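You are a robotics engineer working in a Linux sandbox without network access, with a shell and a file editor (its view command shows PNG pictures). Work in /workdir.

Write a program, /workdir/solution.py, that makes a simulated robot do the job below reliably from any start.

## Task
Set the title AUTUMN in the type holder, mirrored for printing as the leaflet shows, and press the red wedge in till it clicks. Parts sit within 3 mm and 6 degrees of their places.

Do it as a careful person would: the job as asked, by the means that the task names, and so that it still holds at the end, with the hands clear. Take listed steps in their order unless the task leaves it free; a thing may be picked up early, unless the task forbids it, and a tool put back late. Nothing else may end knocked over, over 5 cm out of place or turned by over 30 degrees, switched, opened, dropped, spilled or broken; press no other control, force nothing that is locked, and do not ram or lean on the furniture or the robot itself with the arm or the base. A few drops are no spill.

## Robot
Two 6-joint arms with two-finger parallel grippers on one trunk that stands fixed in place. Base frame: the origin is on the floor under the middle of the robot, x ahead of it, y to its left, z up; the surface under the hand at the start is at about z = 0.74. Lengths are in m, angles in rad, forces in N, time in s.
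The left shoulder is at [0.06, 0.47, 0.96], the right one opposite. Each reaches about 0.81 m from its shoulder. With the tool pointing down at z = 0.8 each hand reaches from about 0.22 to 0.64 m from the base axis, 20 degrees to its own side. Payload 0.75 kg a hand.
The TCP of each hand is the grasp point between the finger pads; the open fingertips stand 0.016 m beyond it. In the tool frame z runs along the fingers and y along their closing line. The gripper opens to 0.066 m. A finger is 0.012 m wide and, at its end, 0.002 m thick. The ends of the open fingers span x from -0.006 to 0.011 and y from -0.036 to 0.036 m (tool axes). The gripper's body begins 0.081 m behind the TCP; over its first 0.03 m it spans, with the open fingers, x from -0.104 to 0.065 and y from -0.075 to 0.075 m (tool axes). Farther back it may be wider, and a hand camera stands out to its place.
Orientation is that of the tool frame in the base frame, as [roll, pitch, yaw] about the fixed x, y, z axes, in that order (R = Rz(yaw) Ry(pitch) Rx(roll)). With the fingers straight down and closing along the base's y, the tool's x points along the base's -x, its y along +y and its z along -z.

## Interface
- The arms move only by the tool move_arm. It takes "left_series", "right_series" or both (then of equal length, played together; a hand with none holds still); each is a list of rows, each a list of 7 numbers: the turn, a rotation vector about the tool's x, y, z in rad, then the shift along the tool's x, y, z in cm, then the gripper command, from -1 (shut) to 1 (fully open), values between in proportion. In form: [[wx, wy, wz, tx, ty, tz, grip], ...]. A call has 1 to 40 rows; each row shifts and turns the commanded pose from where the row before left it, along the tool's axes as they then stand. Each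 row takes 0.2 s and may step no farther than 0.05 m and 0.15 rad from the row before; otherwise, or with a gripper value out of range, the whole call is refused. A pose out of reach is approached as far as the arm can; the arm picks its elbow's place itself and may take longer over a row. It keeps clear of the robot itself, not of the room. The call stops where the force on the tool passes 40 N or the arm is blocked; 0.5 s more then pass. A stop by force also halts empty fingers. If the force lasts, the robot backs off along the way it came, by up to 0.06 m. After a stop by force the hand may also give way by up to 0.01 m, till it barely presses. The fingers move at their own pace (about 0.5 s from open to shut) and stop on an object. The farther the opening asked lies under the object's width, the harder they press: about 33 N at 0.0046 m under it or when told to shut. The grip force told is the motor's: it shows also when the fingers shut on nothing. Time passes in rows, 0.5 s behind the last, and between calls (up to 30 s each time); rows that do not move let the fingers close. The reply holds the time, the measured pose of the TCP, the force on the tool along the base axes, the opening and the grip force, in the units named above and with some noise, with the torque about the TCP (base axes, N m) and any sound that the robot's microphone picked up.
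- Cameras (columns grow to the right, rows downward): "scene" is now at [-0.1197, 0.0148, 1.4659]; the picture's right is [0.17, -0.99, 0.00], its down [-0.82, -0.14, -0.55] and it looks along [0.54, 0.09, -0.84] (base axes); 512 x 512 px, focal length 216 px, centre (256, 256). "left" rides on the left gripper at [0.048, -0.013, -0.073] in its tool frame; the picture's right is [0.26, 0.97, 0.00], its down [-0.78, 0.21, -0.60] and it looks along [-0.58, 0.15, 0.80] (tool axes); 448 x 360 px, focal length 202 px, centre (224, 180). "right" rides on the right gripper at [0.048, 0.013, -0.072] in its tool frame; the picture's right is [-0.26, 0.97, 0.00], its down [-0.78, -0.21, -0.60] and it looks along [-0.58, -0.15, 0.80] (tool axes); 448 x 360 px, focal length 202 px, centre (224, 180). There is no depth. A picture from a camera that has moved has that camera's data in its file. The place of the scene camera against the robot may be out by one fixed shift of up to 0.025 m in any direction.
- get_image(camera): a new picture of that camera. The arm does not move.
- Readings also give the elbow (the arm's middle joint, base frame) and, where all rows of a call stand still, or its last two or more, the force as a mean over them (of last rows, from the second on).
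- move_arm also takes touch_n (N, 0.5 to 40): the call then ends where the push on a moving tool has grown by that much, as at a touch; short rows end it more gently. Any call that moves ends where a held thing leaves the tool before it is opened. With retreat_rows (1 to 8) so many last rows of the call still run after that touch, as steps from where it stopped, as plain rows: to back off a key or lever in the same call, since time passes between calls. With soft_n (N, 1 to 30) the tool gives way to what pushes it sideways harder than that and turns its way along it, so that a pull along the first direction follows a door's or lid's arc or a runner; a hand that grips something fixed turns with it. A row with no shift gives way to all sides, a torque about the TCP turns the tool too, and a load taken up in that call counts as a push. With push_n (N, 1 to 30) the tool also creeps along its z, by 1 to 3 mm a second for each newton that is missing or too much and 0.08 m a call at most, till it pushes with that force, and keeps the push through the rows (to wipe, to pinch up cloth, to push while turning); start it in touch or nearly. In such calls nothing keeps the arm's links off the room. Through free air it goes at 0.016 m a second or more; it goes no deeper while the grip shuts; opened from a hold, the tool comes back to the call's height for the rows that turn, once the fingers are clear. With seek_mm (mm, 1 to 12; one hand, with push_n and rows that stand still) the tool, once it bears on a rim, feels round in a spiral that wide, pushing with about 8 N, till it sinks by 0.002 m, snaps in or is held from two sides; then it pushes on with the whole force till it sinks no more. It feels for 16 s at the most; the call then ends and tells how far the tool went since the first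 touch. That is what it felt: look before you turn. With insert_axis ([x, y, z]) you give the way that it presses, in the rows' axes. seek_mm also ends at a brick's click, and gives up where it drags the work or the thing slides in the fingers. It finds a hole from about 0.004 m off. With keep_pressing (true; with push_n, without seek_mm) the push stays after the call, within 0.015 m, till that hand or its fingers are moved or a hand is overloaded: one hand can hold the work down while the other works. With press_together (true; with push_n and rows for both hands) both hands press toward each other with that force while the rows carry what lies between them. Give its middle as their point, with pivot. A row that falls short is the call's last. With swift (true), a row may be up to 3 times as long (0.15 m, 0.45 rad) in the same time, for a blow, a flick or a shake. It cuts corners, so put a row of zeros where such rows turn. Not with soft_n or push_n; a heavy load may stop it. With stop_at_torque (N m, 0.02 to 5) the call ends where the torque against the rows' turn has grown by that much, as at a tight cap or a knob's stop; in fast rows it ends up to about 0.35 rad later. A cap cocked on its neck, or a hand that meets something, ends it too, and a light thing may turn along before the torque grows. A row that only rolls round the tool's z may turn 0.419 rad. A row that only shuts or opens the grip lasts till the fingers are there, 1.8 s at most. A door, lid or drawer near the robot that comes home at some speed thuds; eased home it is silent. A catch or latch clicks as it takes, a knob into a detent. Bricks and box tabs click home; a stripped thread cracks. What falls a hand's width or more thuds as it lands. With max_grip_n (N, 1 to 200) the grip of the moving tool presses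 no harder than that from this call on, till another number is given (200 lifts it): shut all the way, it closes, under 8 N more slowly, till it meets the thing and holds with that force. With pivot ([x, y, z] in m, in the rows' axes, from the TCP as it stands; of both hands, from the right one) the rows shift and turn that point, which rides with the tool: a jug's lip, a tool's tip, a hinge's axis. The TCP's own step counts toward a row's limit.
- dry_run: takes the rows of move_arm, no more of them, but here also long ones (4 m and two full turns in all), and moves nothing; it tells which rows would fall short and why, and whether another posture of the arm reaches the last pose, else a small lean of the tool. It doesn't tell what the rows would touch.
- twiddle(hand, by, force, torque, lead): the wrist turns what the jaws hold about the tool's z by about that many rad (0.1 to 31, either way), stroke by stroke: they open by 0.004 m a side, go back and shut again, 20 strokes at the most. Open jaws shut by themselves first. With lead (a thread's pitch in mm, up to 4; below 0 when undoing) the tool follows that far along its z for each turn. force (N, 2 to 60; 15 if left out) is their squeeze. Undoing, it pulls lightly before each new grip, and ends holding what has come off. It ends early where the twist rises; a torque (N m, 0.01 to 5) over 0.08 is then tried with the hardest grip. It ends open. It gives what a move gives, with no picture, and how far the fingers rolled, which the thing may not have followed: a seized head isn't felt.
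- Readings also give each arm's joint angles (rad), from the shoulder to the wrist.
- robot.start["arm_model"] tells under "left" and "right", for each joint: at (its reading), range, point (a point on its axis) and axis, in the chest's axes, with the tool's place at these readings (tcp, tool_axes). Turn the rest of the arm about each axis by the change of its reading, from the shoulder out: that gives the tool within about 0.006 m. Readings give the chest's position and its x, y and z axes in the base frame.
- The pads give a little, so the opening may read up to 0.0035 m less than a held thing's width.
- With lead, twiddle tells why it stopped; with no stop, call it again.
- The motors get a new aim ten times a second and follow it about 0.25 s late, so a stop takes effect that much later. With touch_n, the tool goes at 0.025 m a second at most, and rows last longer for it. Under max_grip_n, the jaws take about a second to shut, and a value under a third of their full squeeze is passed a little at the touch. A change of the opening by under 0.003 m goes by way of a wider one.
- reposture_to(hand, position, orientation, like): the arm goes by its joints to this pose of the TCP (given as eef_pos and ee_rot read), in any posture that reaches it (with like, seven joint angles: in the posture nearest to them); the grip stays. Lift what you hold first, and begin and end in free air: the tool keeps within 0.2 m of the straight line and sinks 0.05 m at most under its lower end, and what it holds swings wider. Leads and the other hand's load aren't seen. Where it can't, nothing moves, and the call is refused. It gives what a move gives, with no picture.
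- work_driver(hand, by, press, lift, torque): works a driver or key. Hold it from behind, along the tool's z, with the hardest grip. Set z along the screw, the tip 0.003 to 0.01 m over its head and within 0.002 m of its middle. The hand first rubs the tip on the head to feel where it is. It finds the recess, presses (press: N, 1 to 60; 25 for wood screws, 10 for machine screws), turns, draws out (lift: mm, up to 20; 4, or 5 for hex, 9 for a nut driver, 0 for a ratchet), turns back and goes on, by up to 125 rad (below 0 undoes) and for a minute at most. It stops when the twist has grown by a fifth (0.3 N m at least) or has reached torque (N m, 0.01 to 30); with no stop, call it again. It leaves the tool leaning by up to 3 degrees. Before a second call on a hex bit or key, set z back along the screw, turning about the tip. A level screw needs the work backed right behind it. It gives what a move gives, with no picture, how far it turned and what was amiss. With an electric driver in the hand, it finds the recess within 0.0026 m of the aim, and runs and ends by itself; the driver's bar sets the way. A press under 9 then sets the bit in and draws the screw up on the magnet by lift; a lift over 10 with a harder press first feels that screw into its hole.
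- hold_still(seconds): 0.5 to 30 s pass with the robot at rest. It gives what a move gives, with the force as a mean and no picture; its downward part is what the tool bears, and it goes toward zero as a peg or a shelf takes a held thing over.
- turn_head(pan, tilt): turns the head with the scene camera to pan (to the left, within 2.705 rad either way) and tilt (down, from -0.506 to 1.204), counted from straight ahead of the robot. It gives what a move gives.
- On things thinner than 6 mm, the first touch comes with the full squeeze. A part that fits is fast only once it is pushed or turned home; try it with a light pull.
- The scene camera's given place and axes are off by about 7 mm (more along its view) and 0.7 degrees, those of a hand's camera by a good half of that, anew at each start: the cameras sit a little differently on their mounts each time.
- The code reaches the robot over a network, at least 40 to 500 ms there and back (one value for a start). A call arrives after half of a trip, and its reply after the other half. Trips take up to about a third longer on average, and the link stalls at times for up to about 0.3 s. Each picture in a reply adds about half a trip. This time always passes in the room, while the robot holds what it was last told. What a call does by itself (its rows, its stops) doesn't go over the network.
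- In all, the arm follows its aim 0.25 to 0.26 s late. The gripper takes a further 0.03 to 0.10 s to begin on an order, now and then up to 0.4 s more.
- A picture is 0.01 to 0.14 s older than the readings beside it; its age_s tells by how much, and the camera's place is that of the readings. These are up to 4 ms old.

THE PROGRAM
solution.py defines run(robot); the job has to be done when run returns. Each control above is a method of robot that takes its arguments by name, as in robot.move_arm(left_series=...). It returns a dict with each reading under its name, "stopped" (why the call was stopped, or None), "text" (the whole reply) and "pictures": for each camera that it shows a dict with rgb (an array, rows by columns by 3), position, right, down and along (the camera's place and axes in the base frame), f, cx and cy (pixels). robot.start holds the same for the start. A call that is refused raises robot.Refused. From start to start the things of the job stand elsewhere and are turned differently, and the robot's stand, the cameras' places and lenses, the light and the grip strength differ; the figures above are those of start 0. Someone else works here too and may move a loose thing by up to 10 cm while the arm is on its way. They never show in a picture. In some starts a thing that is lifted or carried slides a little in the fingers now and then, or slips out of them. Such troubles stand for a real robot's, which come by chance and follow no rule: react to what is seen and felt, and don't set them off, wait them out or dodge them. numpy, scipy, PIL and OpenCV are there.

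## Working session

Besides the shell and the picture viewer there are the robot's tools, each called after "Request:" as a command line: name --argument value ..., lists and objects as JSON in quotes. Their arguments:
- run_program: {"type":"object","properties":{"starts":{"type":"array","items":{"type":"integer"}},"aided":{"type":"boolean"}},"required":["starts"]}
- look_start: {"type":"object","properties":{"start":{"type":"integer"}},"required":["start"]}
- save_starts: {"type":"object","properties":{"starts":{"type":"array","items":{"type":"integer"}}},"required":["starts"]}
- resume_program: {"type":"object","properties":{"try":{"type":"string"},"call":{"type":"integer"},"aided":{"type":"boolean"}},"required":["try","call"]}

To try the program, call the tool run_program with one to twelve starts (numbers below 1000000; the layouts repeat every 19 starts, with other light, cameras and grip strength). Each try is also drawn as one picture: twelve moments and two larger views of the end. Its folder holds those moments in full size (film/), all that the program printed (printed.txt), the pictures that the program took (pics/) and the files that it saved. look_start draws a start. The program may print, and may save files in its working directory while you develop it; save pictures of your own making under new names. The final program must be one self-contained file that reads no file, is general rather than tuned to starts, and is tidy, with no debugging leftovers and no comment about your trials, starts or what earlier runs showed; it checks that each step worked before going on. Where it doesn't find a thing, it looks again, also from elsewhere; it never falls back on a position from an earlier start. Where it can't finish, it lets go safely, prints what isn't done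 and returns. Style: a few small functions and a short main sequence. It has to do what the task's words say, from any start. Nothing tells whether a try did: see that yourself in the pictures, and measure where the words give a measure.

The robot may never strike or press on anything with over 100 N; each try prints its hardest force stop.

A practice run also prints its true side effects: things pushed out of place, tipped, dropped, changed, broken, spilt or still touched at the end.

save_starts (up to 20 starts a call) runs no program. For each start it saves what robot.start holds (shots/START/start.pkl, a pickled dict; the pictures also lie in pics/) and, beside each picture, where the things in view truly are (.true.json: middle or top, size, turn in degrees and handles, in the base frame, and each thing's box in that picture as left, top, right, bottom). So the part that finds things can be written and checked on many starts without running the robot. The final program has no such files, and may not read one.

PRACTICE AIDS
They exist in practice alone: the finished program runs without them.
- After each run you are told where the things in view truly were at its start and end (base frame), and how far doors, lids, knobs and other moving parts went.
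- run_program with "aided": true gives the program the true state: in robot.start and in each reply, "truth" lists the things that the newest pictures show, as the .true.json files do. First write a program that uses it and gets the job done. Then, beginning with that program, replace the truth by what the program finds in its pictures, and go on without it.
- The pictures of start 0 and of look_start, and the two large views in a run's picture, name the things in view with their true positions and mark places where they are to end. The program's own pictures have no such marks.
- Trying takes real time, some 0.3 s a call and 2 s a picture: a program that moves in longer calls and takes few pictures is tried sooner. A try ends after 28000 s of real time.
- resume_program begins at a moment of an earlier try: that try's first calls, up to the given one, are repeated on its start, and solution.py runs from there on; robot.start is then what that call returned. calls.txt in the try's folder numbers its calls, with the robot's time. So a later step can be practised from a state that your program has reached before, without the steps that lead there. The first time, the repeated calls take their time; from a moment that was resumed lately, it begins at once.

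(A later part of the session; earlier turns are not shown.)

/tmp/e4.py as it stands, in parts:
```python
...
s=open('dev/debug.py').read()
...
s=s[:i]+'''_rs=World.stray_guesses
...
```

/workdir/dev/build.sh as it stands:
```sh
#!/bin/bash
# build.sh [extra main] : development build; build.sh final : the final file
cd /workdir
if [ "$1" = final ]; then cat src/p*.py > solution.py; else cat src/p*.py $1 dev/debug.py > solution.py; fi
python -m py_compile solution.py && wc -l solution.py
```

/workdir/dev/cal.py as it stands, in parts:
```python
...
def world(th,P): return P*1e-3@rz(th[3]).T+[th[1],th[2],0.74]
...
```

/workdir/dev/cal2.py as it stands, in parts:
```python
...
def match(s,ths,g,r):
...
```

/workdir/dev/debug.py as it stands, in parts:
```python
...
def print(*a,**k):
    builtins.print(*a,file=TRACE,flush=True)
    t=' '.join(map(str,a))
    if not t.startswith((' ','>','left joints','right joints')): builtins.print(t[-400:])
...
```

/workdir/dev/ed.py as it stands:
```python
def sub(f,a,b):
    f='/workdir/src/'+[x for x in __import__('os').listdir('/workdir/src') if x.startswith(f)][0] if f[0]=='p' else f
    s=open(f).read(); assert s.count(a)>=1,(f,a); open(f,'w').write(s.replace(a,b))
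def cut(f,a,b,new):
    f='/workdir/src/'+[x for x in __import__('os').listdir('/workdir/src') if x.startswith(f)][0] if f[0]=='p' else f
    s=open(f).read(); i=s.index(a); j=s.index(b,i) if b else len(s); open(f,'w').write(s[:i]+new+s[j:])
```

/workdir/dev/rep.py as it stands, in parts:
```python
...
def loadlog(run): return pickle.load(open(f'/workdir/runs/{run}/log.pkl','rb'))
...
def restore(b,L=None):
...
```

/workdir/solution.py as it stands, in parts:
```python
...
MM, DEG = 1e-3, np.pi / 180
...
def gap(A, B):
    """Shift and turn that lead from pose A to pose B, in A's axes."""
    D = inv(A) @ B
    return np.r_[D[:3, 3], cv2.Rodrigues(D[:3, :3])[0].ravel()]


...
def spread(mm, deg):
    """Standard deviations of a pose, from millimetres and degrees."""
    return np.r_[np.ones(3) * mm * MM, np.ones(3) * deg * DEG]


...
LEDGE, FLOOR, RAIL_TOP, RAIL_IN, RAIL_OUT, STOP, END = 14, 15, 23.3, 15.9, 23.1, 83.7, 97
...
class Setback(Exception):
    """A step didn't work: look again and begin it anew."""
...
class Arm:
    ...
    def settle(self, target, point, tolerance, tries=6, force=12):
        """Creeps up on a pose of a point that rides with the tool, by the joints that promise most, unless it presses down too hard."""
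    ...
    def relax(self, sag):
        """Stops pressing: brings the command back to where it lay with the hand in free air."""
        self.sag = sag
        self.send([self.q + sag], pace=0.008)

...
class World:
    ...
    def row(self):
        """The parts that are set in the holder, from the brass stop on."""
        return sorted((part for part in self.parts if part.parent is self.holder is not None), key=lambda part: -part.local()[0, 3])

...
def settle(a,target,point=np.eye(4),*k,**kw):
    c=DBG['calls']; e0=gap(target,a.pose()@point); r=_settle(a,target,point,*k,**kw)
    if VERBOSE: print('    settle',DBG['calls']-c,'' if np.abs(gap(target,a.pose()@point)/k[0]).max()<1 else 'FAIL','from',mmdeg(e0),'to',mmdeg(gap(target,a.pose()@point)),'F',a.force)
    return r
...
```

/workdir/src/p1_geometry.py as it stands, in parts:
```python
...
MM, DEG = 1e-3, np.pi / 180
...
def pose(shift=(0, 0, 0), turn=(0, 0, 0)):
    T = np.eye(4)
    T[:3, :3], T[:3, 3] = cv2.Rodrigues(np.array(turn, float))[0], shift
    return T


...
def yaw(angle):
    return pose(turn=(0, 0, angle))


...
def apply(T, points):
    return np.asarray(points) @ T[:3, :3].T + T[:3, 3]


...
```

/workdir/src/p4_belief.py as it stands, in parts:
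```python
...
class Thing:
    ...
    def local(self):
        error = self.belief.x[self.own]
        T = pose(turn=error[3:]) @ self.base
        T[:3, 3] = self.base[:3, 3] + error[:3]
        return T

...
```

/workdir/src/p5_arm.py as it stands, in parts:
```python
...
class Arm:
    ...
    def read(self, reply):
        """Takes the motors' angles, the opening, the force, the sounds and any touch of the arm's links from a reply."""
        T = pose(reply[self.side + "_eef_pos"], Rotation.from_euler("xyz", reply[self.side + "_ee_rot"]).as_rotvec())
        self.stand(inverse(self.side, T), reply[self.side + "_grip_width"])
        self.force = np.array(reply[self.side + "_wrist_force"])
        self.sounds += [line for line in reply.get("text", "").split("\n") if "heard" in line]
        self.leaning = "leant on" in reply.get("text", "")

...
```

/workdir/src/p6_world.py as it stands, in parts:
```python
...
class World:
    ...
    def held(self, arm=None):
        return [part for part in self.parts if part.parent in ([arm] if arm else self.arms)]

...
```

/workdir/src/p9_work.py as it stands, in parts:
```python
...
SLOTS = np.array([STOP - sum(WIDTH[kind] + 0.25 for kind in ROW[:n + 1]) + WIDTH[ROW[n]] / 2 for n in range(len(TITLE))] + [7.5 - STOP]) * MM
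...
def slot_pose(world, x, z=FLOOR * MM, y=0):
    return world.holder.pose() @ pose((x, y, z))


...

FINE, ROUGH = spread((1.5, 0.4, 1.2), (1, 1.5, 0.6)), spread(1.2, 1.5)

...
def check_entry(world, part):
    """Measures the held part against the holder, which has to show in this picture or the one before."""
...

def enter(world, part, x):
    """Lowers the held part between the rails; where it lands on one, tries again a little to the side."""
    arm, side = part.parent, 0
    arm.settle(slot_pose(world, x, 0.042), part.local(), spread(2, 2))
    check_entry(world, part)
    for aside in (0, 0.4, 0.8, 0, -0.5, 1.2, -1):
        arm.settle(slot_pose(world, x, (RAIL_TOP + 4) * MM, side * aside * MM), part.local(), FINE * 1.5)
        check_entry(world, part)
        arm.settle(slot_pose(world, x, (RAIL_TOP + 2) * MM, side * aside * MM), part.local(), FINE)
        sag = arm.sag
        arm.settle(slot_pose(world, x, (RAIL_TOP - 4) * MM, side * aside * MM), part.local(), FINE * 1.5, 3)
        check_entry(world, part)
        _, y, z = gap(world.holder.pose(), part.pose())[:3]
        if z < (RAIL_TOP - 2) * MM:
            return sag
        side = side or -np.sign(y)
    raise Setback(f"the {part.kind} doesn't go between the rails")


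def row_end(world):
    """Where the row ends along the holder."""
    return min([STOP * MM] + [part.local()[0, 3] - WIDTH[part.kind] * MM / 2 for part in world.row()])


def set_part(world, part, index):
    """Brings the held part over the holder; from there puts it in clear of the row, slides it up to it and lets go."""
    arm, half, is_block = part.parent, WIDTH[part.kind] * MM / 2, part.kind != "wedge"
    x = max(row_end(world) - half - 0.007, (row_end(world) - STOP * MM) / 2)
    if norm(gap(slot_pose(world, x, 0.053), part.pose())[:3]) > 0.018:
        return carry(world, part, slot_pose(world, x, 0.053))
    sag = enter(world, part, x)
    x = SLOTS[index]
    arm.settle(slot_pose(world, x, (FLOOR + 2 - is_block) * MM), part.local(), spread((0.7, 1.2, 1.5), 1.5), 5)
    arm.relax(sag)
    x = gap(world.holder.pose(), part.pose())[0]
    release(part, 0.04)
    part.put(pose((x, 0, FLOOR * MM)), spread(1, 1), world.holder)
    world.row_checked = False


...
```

```bash
cd /workdir; cat > dev/t60.py <<'E'
# wedge entries: believed against true
exec(open('/workdir/dev/rep.py').read())
import re,glob
for run in sys.argv[1:]:
    L=loadlog(run); on=False
    for l in open(f'runs/{run}/trace.txt'):
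        if l.startswith('>'):
            on=l.startswith('> set_part') and 'wedge' in l
            if l.startswith('> pick') and 'wedge' in l: last=l.strip()
            if on: print(run,last)
        m=re.match(r'  look (\d+)',l)
        if on and l.startswith('    settle'): print('        ',l.strip()[:140])
        if on and m:
            tr=L['log'][int(m[1])]['truth'] or []; h=[t for t in tr if t['name']=='type holder']; s=''
            if h:
                H=pose((*h[0]['centre'][:2],0.74))@yaw(h[0]['yaw']*DEG)
                for t in tr:
                    if 'wedge' in t['name'] or 'letter-n' in t['name']:
                        p=apply(inv(H),t['centre'])*1e3; s+=' %s(%.1f %.1f %.1f y%.0f t%.0f)'%(t['name'][7],p[0],p[1],p[2]-(9.75 if 'wedge' in t['name'] else 11.5),(t['yaw']-h[0]['yaw']+90)%180-90,t.get('tilt',0))
            print('  ',m[1],l.split('held in holder')[-1].split('in hand')[0].strip(),'TRUE',s)
E
python3 dev/t60.py 025_start2019 025_start2025 025_start2028 023_start2011 023_start2012 023_start2015 022_start2006
```

```text
025_start2019 > pick call 264  wedge left lean 0 open 46
025_start2019 > pick call 264  wedge left lean 0 open 46
         settle 1  from [-4.1 0.0 10.6 -0.4 -0.5 0.1] to [1.2 -1.2 -0.3 0.0 -0.2 0.0] F [ 0.7 -1.1  1.6]
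   64 [-74.0 -1.3 41.7 -0.0 0.1 -0.1] TRUE  n(-54.0 0.1 14.5 y1 t0)  (-73.0 -1.3 41.3 y1 t1)
         settle 1  from [1.3 -1.3 14.4 -0.0 0.1 -0.1] to [0.6 0.4 1.3 0.3 0.4 -0.0] F [-0.8  0.5  3.1]
   65 [-74.7 0.5 28.6 0.2 0.5 0.0] TRUE  n(-53.0 0.1 14.5 y1 t0)  (-73.0 -0.3 28.3 y1 t1)
         settle 4  from [0.6 0.5 3.3 0.2 0.5 0.0] to [-0.0 0.3 0.8 -0.1 1.0 0.0] F [-6.8  4.2  0.9]
         settle 3 FAIL from [-0.0 0.3 6.8 -0.1 1.0 0.0] to [0.4 2.8 3.3 0.4 0.4 -0.0] F [11.8 -8.2 10.9]
   66 [-74.8 2.6 22.7 0.3 0.6 0.0] TRUE  n(-53.0 0.1 14.5 y1 t0)  (-73.0 1.7 22.3 y1 t1)
         settle 6 FAIL from [0.5 3.0 -4.6 0.3 0.6 0.0] to [0.5 -1.7 -2.7 -1.2 1.3 0.1] F [ 9.2 -6.6 -3.1]
   67 [-74.8 0.1 24.5 -1.1 1.3 -0.5] TRUE  n(-53.0 0.0 14.5 y0 t0)  (-74.0 1.0 24.3 y0 t2)
         settle 6 FAIL from [0.5 0.5 -0.8 -1.1 1.3 -0.5] to [0.2 -0.4 -0.2 -0.7 1.2 0.3] F [ 7.8 -6.2 -5. ]
         settle 3 FAIL from [0.2 -0.4 5.8 -0.7 1.2 0.3] to [0.7 1.9 3.6 0.1 0.5 0.0] F [12.9 -9.1  3.3]
   68 [-74.4 1.5 22.9 0.2 0.4 -0.2] TRUE  n(-53.0 1.0 14.5 y0 t0)  (-73.0 2.0 22.3 y0 t1)
         settle 4  from [0.8 2.3 -4.4 0.2 0.4 -0.2] to [-0.6 0.0 1.0 0.2 0.8 0.2] F [ 2.1 -1.2 -3.8]
   69 [-75.6 -0.4 28.2 0.2 0.6 0.2] TRUE  n(-53.0 0.0 14.5 y0 t0)  (-75.0 0.0 28.3 y0 t1)
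         settle 5  from [-0.4 0.4 2.9 0.2 0.6 0.2] to [0.5 0.3 -0.5 0.2 0.7 -0.0] F [ 5.2 -4.5  0.2]
         settle 3 FAIL from [0.5 0.3 5.5 0.2 0.7 -0.0] to [-1.1 0.2 -1.9 0.1 0.8 0.1] F [-9.9  8.6  2.5]
   70 [-76.6 -0.8 17.3 0.1 1.2 0.1] TRUE  n(-53.0 1.0 14.5 y0 t0)  (-76.0 -1.0 17.3 y0 t2)
         settle 0  from [-0.4 -0.8 0.3 0.1 1.2 0.1] to [-0.4 -0.8 0.3 0.1 1.2 0.1] F [-9.9  8.6  2.5]
025_start2025 > pick call 292  wedge left lean 20 open 46
025_start2025 > pick call 292  wedge left lean 20 open 46
         settle 2  from [-1.2 0.4 14.8 -0.6 -1.3 0.1] to [-0.6 -0.6 -1.6 -0.1 -0.1 -0.0] F [-8.   4.2  0.5]
   65 [-77.2 -0.5 40.4 -0.5 0.5 0.1] TRUE  n(-55.9 -0.3 14.5 y0 t0)  (-76.1 0.2 41.3 y0 t1)
         settle 3  from [-0.2 -0.5 13.1 -0.5 0.5 0.1] to [-0.4 -0.6 -0.8 -0.5 0.7 -0.0] F [-4.6  3.1  1.6]
   66 [-77.8 -0.9 26.5 -0.8 0.4 0.0] TRUE  n(-53.8 0.3 14.5 y0 t0)  (-76.1 0.2 27.3 y0 t1)
         settle 5  from [-0.8 -0.9 1.2 -0.8 0.4 0.0] to [0.5 -0.2 0.0 -0.7 0.4 -0.3] F [-5.8  4.4  0.6]
         settle 3 FAIL from [0.5 -0.2 6.0 -0.7 0.4 -0.3] to [1.6 2.2 2.2 -0.3 0.2 -0.1] F [ 0.7 -0.4  6.3]
   67 [-75.5 2.4 21.8 -0.4 0.1 -0.2] TRUE  n(-52.8 0.2 14.5 y0 t0)  (-73.6 2.8 22.3 y0 t1)
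         settle 3  from [1.5 2.8 -5.5 -0.4 0.1 -0.2] to [1.9 -0.4 0.8 -0.4 -0.7 0.0] F [ 8.4 -6.2 -4.5]
   68 [-75.0 -1.1 27.9 -0.6 -0.6 0.2] TRUE  n(-52.8 0.2 14.5 y0 t0)  (-73.2 -0.3 29.3 y0 t1)
         settle 2  from [1.9 -0.7 2.6 -0.6 -0.6 0.2] to [-1.2 0.0 0.6 0.3 -0.2 -0.4] F [ 8.2 -4.6 -3.6]
         settle 2  from [-1.2 0.0 6.6 0.3 -0.2 -0.4] to [0.8 -0.4 0.3 0.0 -0.7 0.1] F [-1.5  1.7  3.2]
   69 [-76.0 -0.8 19.5 -0.1 -0.5 0.2] TRUE  n(-52.8 0.2 14.5 y0 t0)  (-74.1 -0.1 20.3 y0 t2)
         settle 3  from [0.2 -0.8 2.5 -0.1 -0.5 0.2] to [0.6 0.1 0.1 -0.2 -0.1 -0.4] F [-8.7  5.1  2.2]
025_start2028 > pick call 272  wedge right lean 10 open 46
025_start2028 > pick call 272  wedge right lean 10 open 46
         settle 2  from [2.5 1.5 10.9 0.4 2.1 0.7] to [-0.3 -0.2 -1.3 1.2 1.4 0.0] F [-1.2  0.   1.4]
   66 [-75.7 -0.2 41.3 1.3 -0.6 0.1] TRUE  n(-53.9 0.1 14.5 y-1 t0)  (-74.7 0.7 40.3 y0 t1)
         settle 6 FAIL from [-0.2 -0.2 14.0 1.3 -0.6 0.1] to [1.0 0.5 2.0 0.5 -0.4 -0.0] F [14.4 11.6 -4.4]
   67 [-74.3 0.5 29.1 0.5 -0.0 -0.1] TRUE  n(-52.9 0.3 14.5 y0 t1)  (-73.8 0.9 28.3 y0 t0)
         settle 6 FAIL from [1.3 0.5 3.8 0.5 -0.0 -0.1] to [-1.4 0.6 0.4 -0.1 0.4 0.6] F [-0.4 -0.3 -4.6]
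         settle 3 FAIL from [-1.4 0.6 6.4 -0.1 0.4 0.6] to [0.9 0.2 4.1 -0.8 -0.8 0.4] F [-5.2 -5.6  1.3]
   68 [-74.5 0.5 23.2 -0.8 -1.0 0.3] TRUE  n(-53.9 0.1 14.5 y-1 t0)  (-73.8 0.9 22.3 y0 t2)
         settle 6 FAIL from [1.1 0.9 -4.1 -0.8 -1.0 0.3] to [-0.6 -0.7 0.1 -0.8 -0.1 -0.2] F [-9.2 -8.7  1.2]
   69 [-76.3 -1.1 27.3 -0.8 0.2 -0.2] TRUE  n(-53.9 0.1 14.5 y-1 t0)  (-75.4 -0.5 26.3 y0 t1)
         settle 1  from [-0.8 -0.7 2.0 -0.8 0.2 -0.2] to [0.6 -0.2 1.0 -0.5 0.2 -0.0] F [-12.1  -9.9   1.1]
         settle 1  from [0.6 -0.2 7.0 -0.5 0.2 -0.0] to [1.0 -0.3 0.6 -0.5 0.2 -0.0] F [-5.5 -6.1  2.2]
   70 [-74.4 -0.7 19.7 -0.6 0.0 -0.1] TRUE  n(-53.9 0.1 14.5 y0 t0)  (-73.5 -0.0 19.3 y0 t1)
         settle 1  from [1.8 -0.7 2.7 -0.6 0.0 -0.1] to [0.6 -0.2 -0.5 -0.3 0.3 -0.5] F [-3.6 -4.   2.2]
023_start2011 > pick call 333  wedge left lean 0 open 46
023_start2011 > pick call 406  wedge left lean 0 open 46
023_start2011 > pick call 406  wedge left lean 0 open 46
         settle 1  from [2.1 1.2 10.4 0.8 0.4 1.2] to [0.3 -0.7 -1.2 0.1 -0.1 -0.1] F [-1.4  1.5  2.2]
   113 [-75.1 -0.9 40.9 0.0 -0.2 -0.1] TRUE  n(-53.5 0.4 14.5 y0 t0)  (-73.7 0.3 41.3 y-1 t3)
         settle 6  from [0.5 -0.9 13.6 0.0 -0.2 -0.1] to [-0.5 -0.6 -1.1 -0.3 -0.0 -0.0] F [ 0.6  0.6 -5.4]
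   114 [-75.9 -0.2 26.4 -0.4 -0.1 0.0] TRUE  n(-53.3 1.4 14.5 y0 t0)  (-74.5 1.4 26.3 y-1 t3)
         settle 0  from [-0.3 -0.2 1.1 -0.4 -0.1 0.0] to [-0.3 -0.2 1.1 -0.4 -0.1 0.0] F [ 0.6  0.6 -5.4]
         settle 3 FAIL from [-0.3 -0.2 7.1 -0.4 -0.1 0.0] to [-0.2 1.0 2.3 0.5 -1.2 0.1] F [11.6 -9.3 -1.5]
   115 [-75.3 0.9 21.7 0.4 -1.5 0.1] TRUE  n(-53.3 1.4 14.5 y0 t0)  (-74.4 2.4 22.3 y-1 t4)
         settle 3  from [0.2 1.3 -5.6 0.4 -1.5 0.1] to [0.6 -0.4 0.4 -0.3 -1.6 -0.0] F [ 9.  -5.9 -3.9]
   116 [-74.9 -0.7 27.7 -0.4 -1.6 -0.0] TRUE  n(-53.3 1.4 14.5 y0 t0)  (-74.7 0.4 28.3 y-1 t3)
         settle 6 FAIL from [0.7 -0.3 2.4 -0.4 -1.6 -0.0] to [-0.9 -1.0 -0.3 -0.2 -1.5 -0.0] F [ 1.6 -1.8 -4. ]
         settle 3 FAIL from [-0.9 -1.0 5.7 -0.2 -1.5 -0.0] to [0.7 0.9 2.7 1.2 -2.6 -0.1] F [ 7.3 -4.9 -1.1]
   117 [-74.8 0.5 21.8 1.1 -2.8 -0.0] TRUE  n(-53.3 1.4 14.5 y0 t0)  (-74.5 1.4 22.3 y-1 t5)
         settle 2  from [0.8 1.3 -5.5 1.1 -2.8 -0.0] to [-1.1 0.3 1.1 0.2 -2.0 0.0] F [-2.9  2.4 -2.4]
   118 [-77.1 -0.4 28.5 0.2 -1.2 -0.1] TRUE  n(-53.3 1.4 14.5 y0 t0)  (-76.7 0.7 28.3 y-1 t4)
         settle 6 FAIL from [-1.5 0.4 3.2 0.2 -1.2 -0.1] to [-0.1 0.7 0.8 0.5 -1.9 0.4] F [ 5.1 -4.4 -1.9]
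         settle 3 FAIL from [-0.1 0.7 6.8 0.5 -1.9 0.4] to [-0.8 -0.8 -1.4 -0.3 -1.3 -0.2] F [-6.5  6.3  1.2]
   119 [-76.2 -1.5 17.6 -0.4 -1.6 -0.2] TRUE  n(-53.3 1.4 14.5 y0 t0)  (-75.8 -0.5 17.3 y-1 t3)
         settle 2  from [0.0 -1.5 0.6 -0.4 -1.6 -0.2] to [-0.6 -0.4 0.5 0.7 -0.6 0.1] F [-6.8  5.8  0.1]
023_start2012 > pick call 380  wedge left lean 40 open 46
023_start2012 > pick call 380  wedge left lean 40 open 46
         settle 2  from [-2.5 -1.0 9.0 -0.6 2.5 0.3] to [0.0 -0.0 1.0 0.2 0.1 -0.1] F [-13.4   6.3   2.4]
   95 [-76.3 0.2 42.5 0.1 -2.3 -0.2] TRUE  n(-55.1 -0.8 14.5 y0 t0)  (-75.2 -0.2 41.3 y0 t2)
         settle 6 FAIL from [0.5 0.2 15.2 0.1 -2.3 -0.2] to [-0.4 1.3 0.0 -0.0 -2.5 0.0] F [ 1.6 -1.   1.2]
   96 [-77.9 1.0 26.9 -0.1 -2.6 0.1] TRUE  n(-55.1 -0.8 14.5 y0 t0)  (-76.2 0.7 26.3 y1 t2)
         settle 3  from [-1.2 1.0 1.6 -0.1 -2.6 0.1] to [0.3 0.2 1.2 0.4 -0.8 -0.2] F [-2.4  2.3  1.6]
         settle 3 FAIL from [0.3 0.2 7.2 0.4 -0.8 -0.2] to [0.7 1.9 3.8 0.5 -1.5 0.2] F [ 3.8 -1.8  6.5]
   97 [-75.8 2.2 22.9 0.4 -1.5 0.2] TRUE  n(-53.1 -0.7 14.5 y0 t0)  (-74.3 1.8 22.3 y0 t1)
         settle 4  from [1.0 2.6 -4.4 0.4 -1.5 0.2] to [1.0 -0.1 -0.1 -1.4 0.1 -0.6] F [ 3.  -1.9  2. ]
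   98 [-75.6 0.6 27.0 -1.4 0.4 -0.5] TRUE  n(-53.1 1.2 14.5 y-1 t0)  (-74.2 2.1 26.3 y-1 t1)
         settle 6 FAIL from [1.2 1.0 1.7 -1.4 0.4 -0.5] to [1.3 -0.2 0.8 -1.6 0.4 -0.7] F [-12.2   7.2   1.6]
         settle 3  from [1.3 -0.2 6.8 -1.6 0.4 -0.7] to [0.5 -0.0 -1.7 -1.0 0.2 -0.0] F [ 4.3 -1.9  0.3]
   99 [-76.4 0.1 17.1 -1.1 0.5 -0.5] TRUE  n(-54.1 1.2 14.5 y0 t0)  (-75.2 1.1 16.3 y-1 t1)
         settle 0  from [-0.2 0.1 0.1 -1.1 0.5 -0.5] to [-0.2 0.1 0.1 -1.1 0.5 -0.5] F [ 4.3 -1.9  0.3]
023_start2015 > pick call 265  wedge right lean 10 open 46
023_start2015 > pick call 369  wedge right lean 0 open 46
023_start2015 > pick call 369  wedge right lean 0 open 46
         settle 1  from [0.7 0.2 13.2 -0.0 -1.5 0.4] to [-0.1 0.1 0.2 -0.3 -0.6 0.1] F [1.7 0.1 2.2]
   108 [-76.0 0.4 42.3 -0.4 -0.6 0.1] TRUE  n(-54.0 0.1 14.5 y-1 t0)  (-75.0 0.7 41.3 y-1 t2)
         settle 3  from [-0.4 0.4 15.0 -0.4 -0.6 0.1] to [-0.6 0.4 -0.9 -0.4 0.3 0.1] F [-6.5 -5.9  0.9]
   109 [-76.2 0.3 26.7 -0.6 0.3 -0.0] TRUE  n(-54.0 0.1 14.5 y-1 t0)  (-75.0 -0.3 25.3 y-1 t3)
         settle 1  from [-0.6 0.3 1.4 -0.6 0.3 -0.0] to [-0.2 -0.3 0.6 -0.6 0.3 -0.0] F [-5.4 -6.8  2.1]
         settle 2 FAIL from [-0.2 -0.3 6.6 -0.6 0.3 -0.0] to [1.7 -2.6 4.0 -1.0 0.0 0.4] F [ -9.  -10.6  13.1]
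   110 [-74.3 -2.2 23.0 -1.1 0.1 0.3] TRUE  n(-52.0 -0.9 14.5 y0 t1)  (-73.0 -2.3 22.3 y0 t3)
         settle 2  from [1.4 -2.6 -4.3 -1.1 0.1 0.3] to [0.3 0.2 -0.5 0.1 0.7 -0.1] F [ 5.5  4.7 -4.8]
   111 [-75.2 0.3 27.0 -0.1 0.6 -0.0] TRUE  n(-53.0 0.1 14.5 y0 t2)  (-74.0 -0.3 26.3 y-1 t2)
         settle 2  from [0.5 -0.1 1.7 -0.1 0.6 -0.0] to [0.6 0.1 1.0 -0.2 0.4 -0.0] F [ 6.5  6.8 -2.7]
         settle 1  from [0.6 0.1 7.0 -0.2 0.4 -0.0] to [0.3 0.3 1.3 -0.2 0.5 0.3] F [-0.1 -1.1  3.7]
   112 [-75.1 0.7 20.3 -0.2 0.5 0.3] TRUE  n(-53.0 0.1 14.5 y0 t0)  (-74.0 -0.3 19.3 y0 t2)
         settle 1  from [1.1 0.7 3.3 -0.2 0.5 0.3] to [0.5 -0.1 -0.1 -0.5 0.6 0.4] F [-1.3 -2.7  2.7]
022_start2006 > pick call 326  wedge left lean 20 open 46
022_start2006 > pick call 326  wedge left lean 20 open 46
         settle 3  from [-0.9 -4.0 12.0 -0.1 0.2 -0.3] to [0.6 1.1 0.4 0.3 -0.1 0.2] F [-3.   1.3  0.8]
   77 [-75.0 1.1 42.5 0.3 -0.1 0.2] TRUE  n(-53.8 -0.6 14.5 y1 t0)  (-73.8 0.6 42.3 y1 t1)
         settle 5  from [0.5 1.1 15.2 0.3 -0.1 0.2] to [-0.3 -0.4 -1.3 -0.4 0.1 -0.4] F [-7.3  4.   1. ]
   78 [-75.9 -0.4 26.1 -0.4 0.1 -0.4] TRUE  n(-53.8 -0.6 14.5 y1 t0)  (-75.0 -0.3 26.3 y0 t1)
         settle 0  from [-0.4 -0.4 0.8 -0.4 0.1 -0.4] to [-0.4 -0.4 0.8 -0.4 0.1 -0.4] F [-7.3  4.   1. ]
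         settle 3 FAIL from [-0.4 -0.4 6.8 -0.4 0.1 -0.4] to [1.4 2.2 3.4 -0.3 -0.5 0.0] F [-5.6  4.1 10.1]
   79 [-74.4 2.1 23.0 -0.4 -0.6 0.1] TRUE  n(-52.6 0.2 14.5 y1 t0)  (-73.5 2.5 23.3 y1 t1)
         settle 6 FAIL from [1.1 2.5 -4.3 -0.4 -0.6 0.1] to [-0.2 -1.0 0.1 -0.1 1.2 0.1] F [ 3.5 -2.6 -4. ]
   80 [-76.1 -2.3 27.0 -0.3 1.2 -0.0] TRUE  n(-52.6 0.2 14.5 y0 t0)  (-75.3 -2.3 26.3 y1 t1)
         settle 3  from [-0.6 -1.9 1.7 -0.3 1.2 -0.0] to [-0.4 -0.2 -0.1 0.5 0.6 -0.0] F [ 5.1 -2.7 -5.1]
         settle 3 FAIL from [-0.4 -0.2 5.9 0.5 0.6 -0.0] to [1.2 1.7 3.1 0.9 0.2 0.2] F [-3.3  3.4  8.9]
   81 [-74.2 1.9 22.6 0.9 0.1 0.2] TRUE  n(-52.6 0.2 14.5 y1 t0)  (-72.5 2.4 22.3 y1 t1)
         settle 6 FAIL from [1.3 2.7 -4.7 0.9 0.1 0.2] to [1.4 1.0 2.8 -0.0 0.8 0.0] F [ 8.  -4.9 -3.5]
   82 [-74.1 0.4 30.1 0.0 1.3 0.0] TRUE  n(-52.6 0.2 14.5 y1 t0)  (-72.8 0.4 30.3 y1 t0)
         settle 1  from [1.4 1.2 4.8 0.0 1.3 0.0] to [-0.2 -0.1 -0.8 0.4 1.1 0.2] F [ 8.3 -4.6 -3.5]
         settle 3  from [-0.2 -0.1 5.2 0.4 1.1 0.2] to [-0.1 -0.1 -0.0 0.3 1.1 0.1] F [-5.2  3.4  3.2]
   83 [-76.0 -0.8 19.2 0.4 2.4 0.1] TRUE  n(-52.6 0.2 14.5 y0 t0)  (-74.0 -0.4 19.3 y1 t0)
         settle 2  from [0.2 -0.8 2.2 0.4 2.4 0.1] to [-0.4 -0.8 -1.4 -0.2 0.5 0.0] F [-6.1  3.6  0.9]
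```

```bash
cd /workdir; cat > dev/t61.py <<'E'
# held parts over the holder: true minus believed, by kind and camera side
exec(open('/workdir/dev/rep.py').read())
import re,glob,collections
R=collections.defaultdict(list)
for d in sorted(glob.glob('runs/02[2-5]*')):
    run=d.split('/')[-1]
    try: L=loadlog(run)
    except Exception: continue
    on=False
    for l in open(f'runs/{run}/trace.txt'):
        if l.startswith('>'): on=l.startswith('> set_part')
        m=re.match(r'  look (\d+)',l)
        if on and m and 'held in holder' in l:
            e=L['log'][int(m[1])]; b=np.array(l.split('held in holder [')[1].split(']')[0].split(),float)
            if b[2]<39: continue
            tr=e['truth'] or []; h=[t for t in tr if t['name']=='type holder']
            if not h: continue
            w=restore(e['before']); p=w.held()[0]
            H=pose((*h[0]['centre'][:2],0.74))@yaw(h[0]['yaw']*DEG)
            for t in tr:
                if 'wedge' in t['name'] or 'block' in t['name']:
                    q=apply(inv(H),t['centre'])*1e3-(0,0,9.75 if 'wedge' in t['name'] else 11.5)
                    if norm(q-b[:3])<8:
                        tool=inv(p.local()); R[p.kind, 'cam to brass' if tool[0,0]>0 else 'cam to red'].append(q-b[:3])
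for k in sorted(R): print(k,len(R[k]),np.mean(R[k],0).round(2),np.std(R[k],0).round(2))
E
python3 dev/t61.py
```

```text
('A', 'cam to brass') 15 [-0.11 -0.02  0.08] [0.64 0.68 0.7 ]
('A', 'cam to red') 19 [ 0.03 -0.18 -0.33] [0.74 0.59 0.72]
('M', 'cam to brass') 16 [ 0.24  0.12 -0.33] [0.61 0.48 0.6 ]
('M', 'cam to red') 14 [ 0.15 -0.18 -0.5 ] [0.7  0.54 0.54]
('N', 'cam to brass') 17 [ 0.21  0.04 -0.66] [0.58 0.63 0.55]
('N', 'cam to red') 13 [ 0.41 -0.27 -0.25] [0.47 0.43 0.57]
('T', 'cam to brass') 17 [ 0.08  0.22 -0.05] [0.35 0.57 0.7 ]
('T', 'cam to red') 14 [-0.18 -0.12  0.34] [0.56 0.39 0.56]
('U', 'cam to brass') 33 [-0.08  0.28 -0.35] [0.52 0.59 0.71]
('U', 'cam to red') 28 [-0.42 -0.    0.01] [1.   0.57 0.84]
('wedge', 'cam to brass') 10 [ 0.68  0.2  -0.29] [0.62 0.6  0.62]
('wedge', 'cam to red') 16 [ 0.42 -0.4  -0.14] [0.58 0.54 0.85]
```

```bash
cd /workdir; cp -r src src_bak6; python3 - <<'E'
exec(open('dev/ed.py').read())
cut('p9','def enter(world, part, x):','def row_end(world):','''def enter(world, part, x):
    """Lowers the held part between the rails; where it catches, eases off and tries again a little aside or back from the row."""
    arm, side = part.parent, 0
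    fine = spread((0.8 if part.kind == "wedge" else 1.5, 0.4, 1.2), (1, 1.5, 0.6))
    arm.settle(slot_pose(world, x, 0.042), part.local(), spread(2, 2))
    check_entry(world, part)
    for back, aside in np.array([(0, 0), (0.5, 0.4), (0, 0.8), (1.3, 0), (0.5, -0.5), (-0.7, 1.2), (0.8, -1)]) * MM:
        arm.settle(slot_pose(world, x - back, (RAIL_TOP + 4) * MM, side * aside), part.local(), fine * 1.5)
        check_entry(world, part)
        arm.settle(slot_pose(world, x - back, (RAIL_TOP + 2) * MM, side * aside), part.local(), fine)
        sag = arm.sag
        arm.settle(slot_pose(world, x - back, (RAIL_TOP - 4) * MM, side * aside), part.local(), fine * 1.5, 3)
        check_entry(world, part)
        _, y, z = gap(world.holder.pose(), part.pose())[:3]
        if z < (RAIL_TOP - 2) * MM:
            return sag
        arm.relax(sag)
        side = side or -np.sign(y)
    raise Setback(f"the {part.kind} doesn't go between the rails")


''')
sub('p9','FINE, ROUGH = spread((1.5, 0.4, 1.2), (1, 1.5, 0.6)), spread(1.2, 1.5)','ROUGH = spread(1.2, 1.5)')
sub('p9','x = max(row_end(world) - half - 0.007, (row_end(world) - STOP * MM) / 2)','x = max(row_end(world) - half - 0.007, SLOTS[-1] - 0.8 * MM)')
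E
grep -n "FINE" src/*.py; sed -n '/^def enter/,/^def poke/p' src/p9_work.py; dev/build.sh; wc -l solution.py
```

```text
def enter(world, part, x):
    """Lowers the held part between the rails; where it catches, eases off and tries again a little aside or back from the row."""
    arm, side = part.parent, 0
    fine = spread((0.8 if part.kind == "wedge" else 1.5, 0.4, 1.2), (1, 1.5, 0.6))
    arm.settle(slot_pose(world, x, 0.042), part.local(), spread(2, 2))
    check_entry(world, part)
    for back, aside in np.array([(0, 0), (0.5, 0.4), (0, 0.8), (1.3, 0), (0.5, -0.5), (-0.7, 1.2), (0.8, -1)]) * MM:
        arm.settle(slot_pose(world, x - back, (RAIL_TOP + 4) * MM, side * aside), part.local(), fine * 1.5)
        check_entry(world, part)
        arm.settle(slot_pose(world, x - back, (RAIL_TOP + 2) * MM, side * aside), part.local(), fine)
        sag = arm.sag
        arm.settle(slot_pose(world, x - back, (RAIL_TOP - 4) * MM, side * aside), part.local(), fine * 1.5, 3)
        check_entry(world, part)
        _, y, z = gap(world.holder.pose(), part.pose())[:3]
        if z < (RAIL_TOP - 2) * MM:
            return sag
        arm.relax(sag)
        side = side or -np.sign(y)
    raise Setback(f"the {part.kind} doesn't go between the rails")


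def row_end(world):
    """Where the row ends along the holder."""
    return min([STOP * MM] + [part.local()[0, 3] - WIDTH[part.kind] * MM / 2 for part in world.row()])


def set_part(world, part, index):
    """Brings the held part over the holder; from there puts it in clear of the row, slides it up to it and lets go."""
    arm, half, is_block = part.parent, WIDTH[part.kind] * MM / 2, part.kind != "wedge"
    x = max(row_end(world) - half - 0.007, SLOTS[-1] - 0.8 * MM)
    if norm(gap(slot_pose(world, x, 0.053), part.pose())[:3]) > 0.018:
        return carry(world, part, slot_pose(world, x, 0.053))
    sag = enter(world, part, x)
    x = SLOTS[index]
    arm.settle(slot_pose(world, x, (FLOOR + 2 - is_block) * MM), part.local(), spread((0.7, 1.2, 1.5), 1.5), 5)
    arm.relax(sag)
    x = gap(world.holder.pose(), part.pose())[0]
    release(part, 0.04)
    part.put(pose((x, 0, FLOOR * MM)), spread(1, 1), world.holder)
    world.row_checked = False


def poke(world, start, end):
1685 solution.py
1685 solution.py
```

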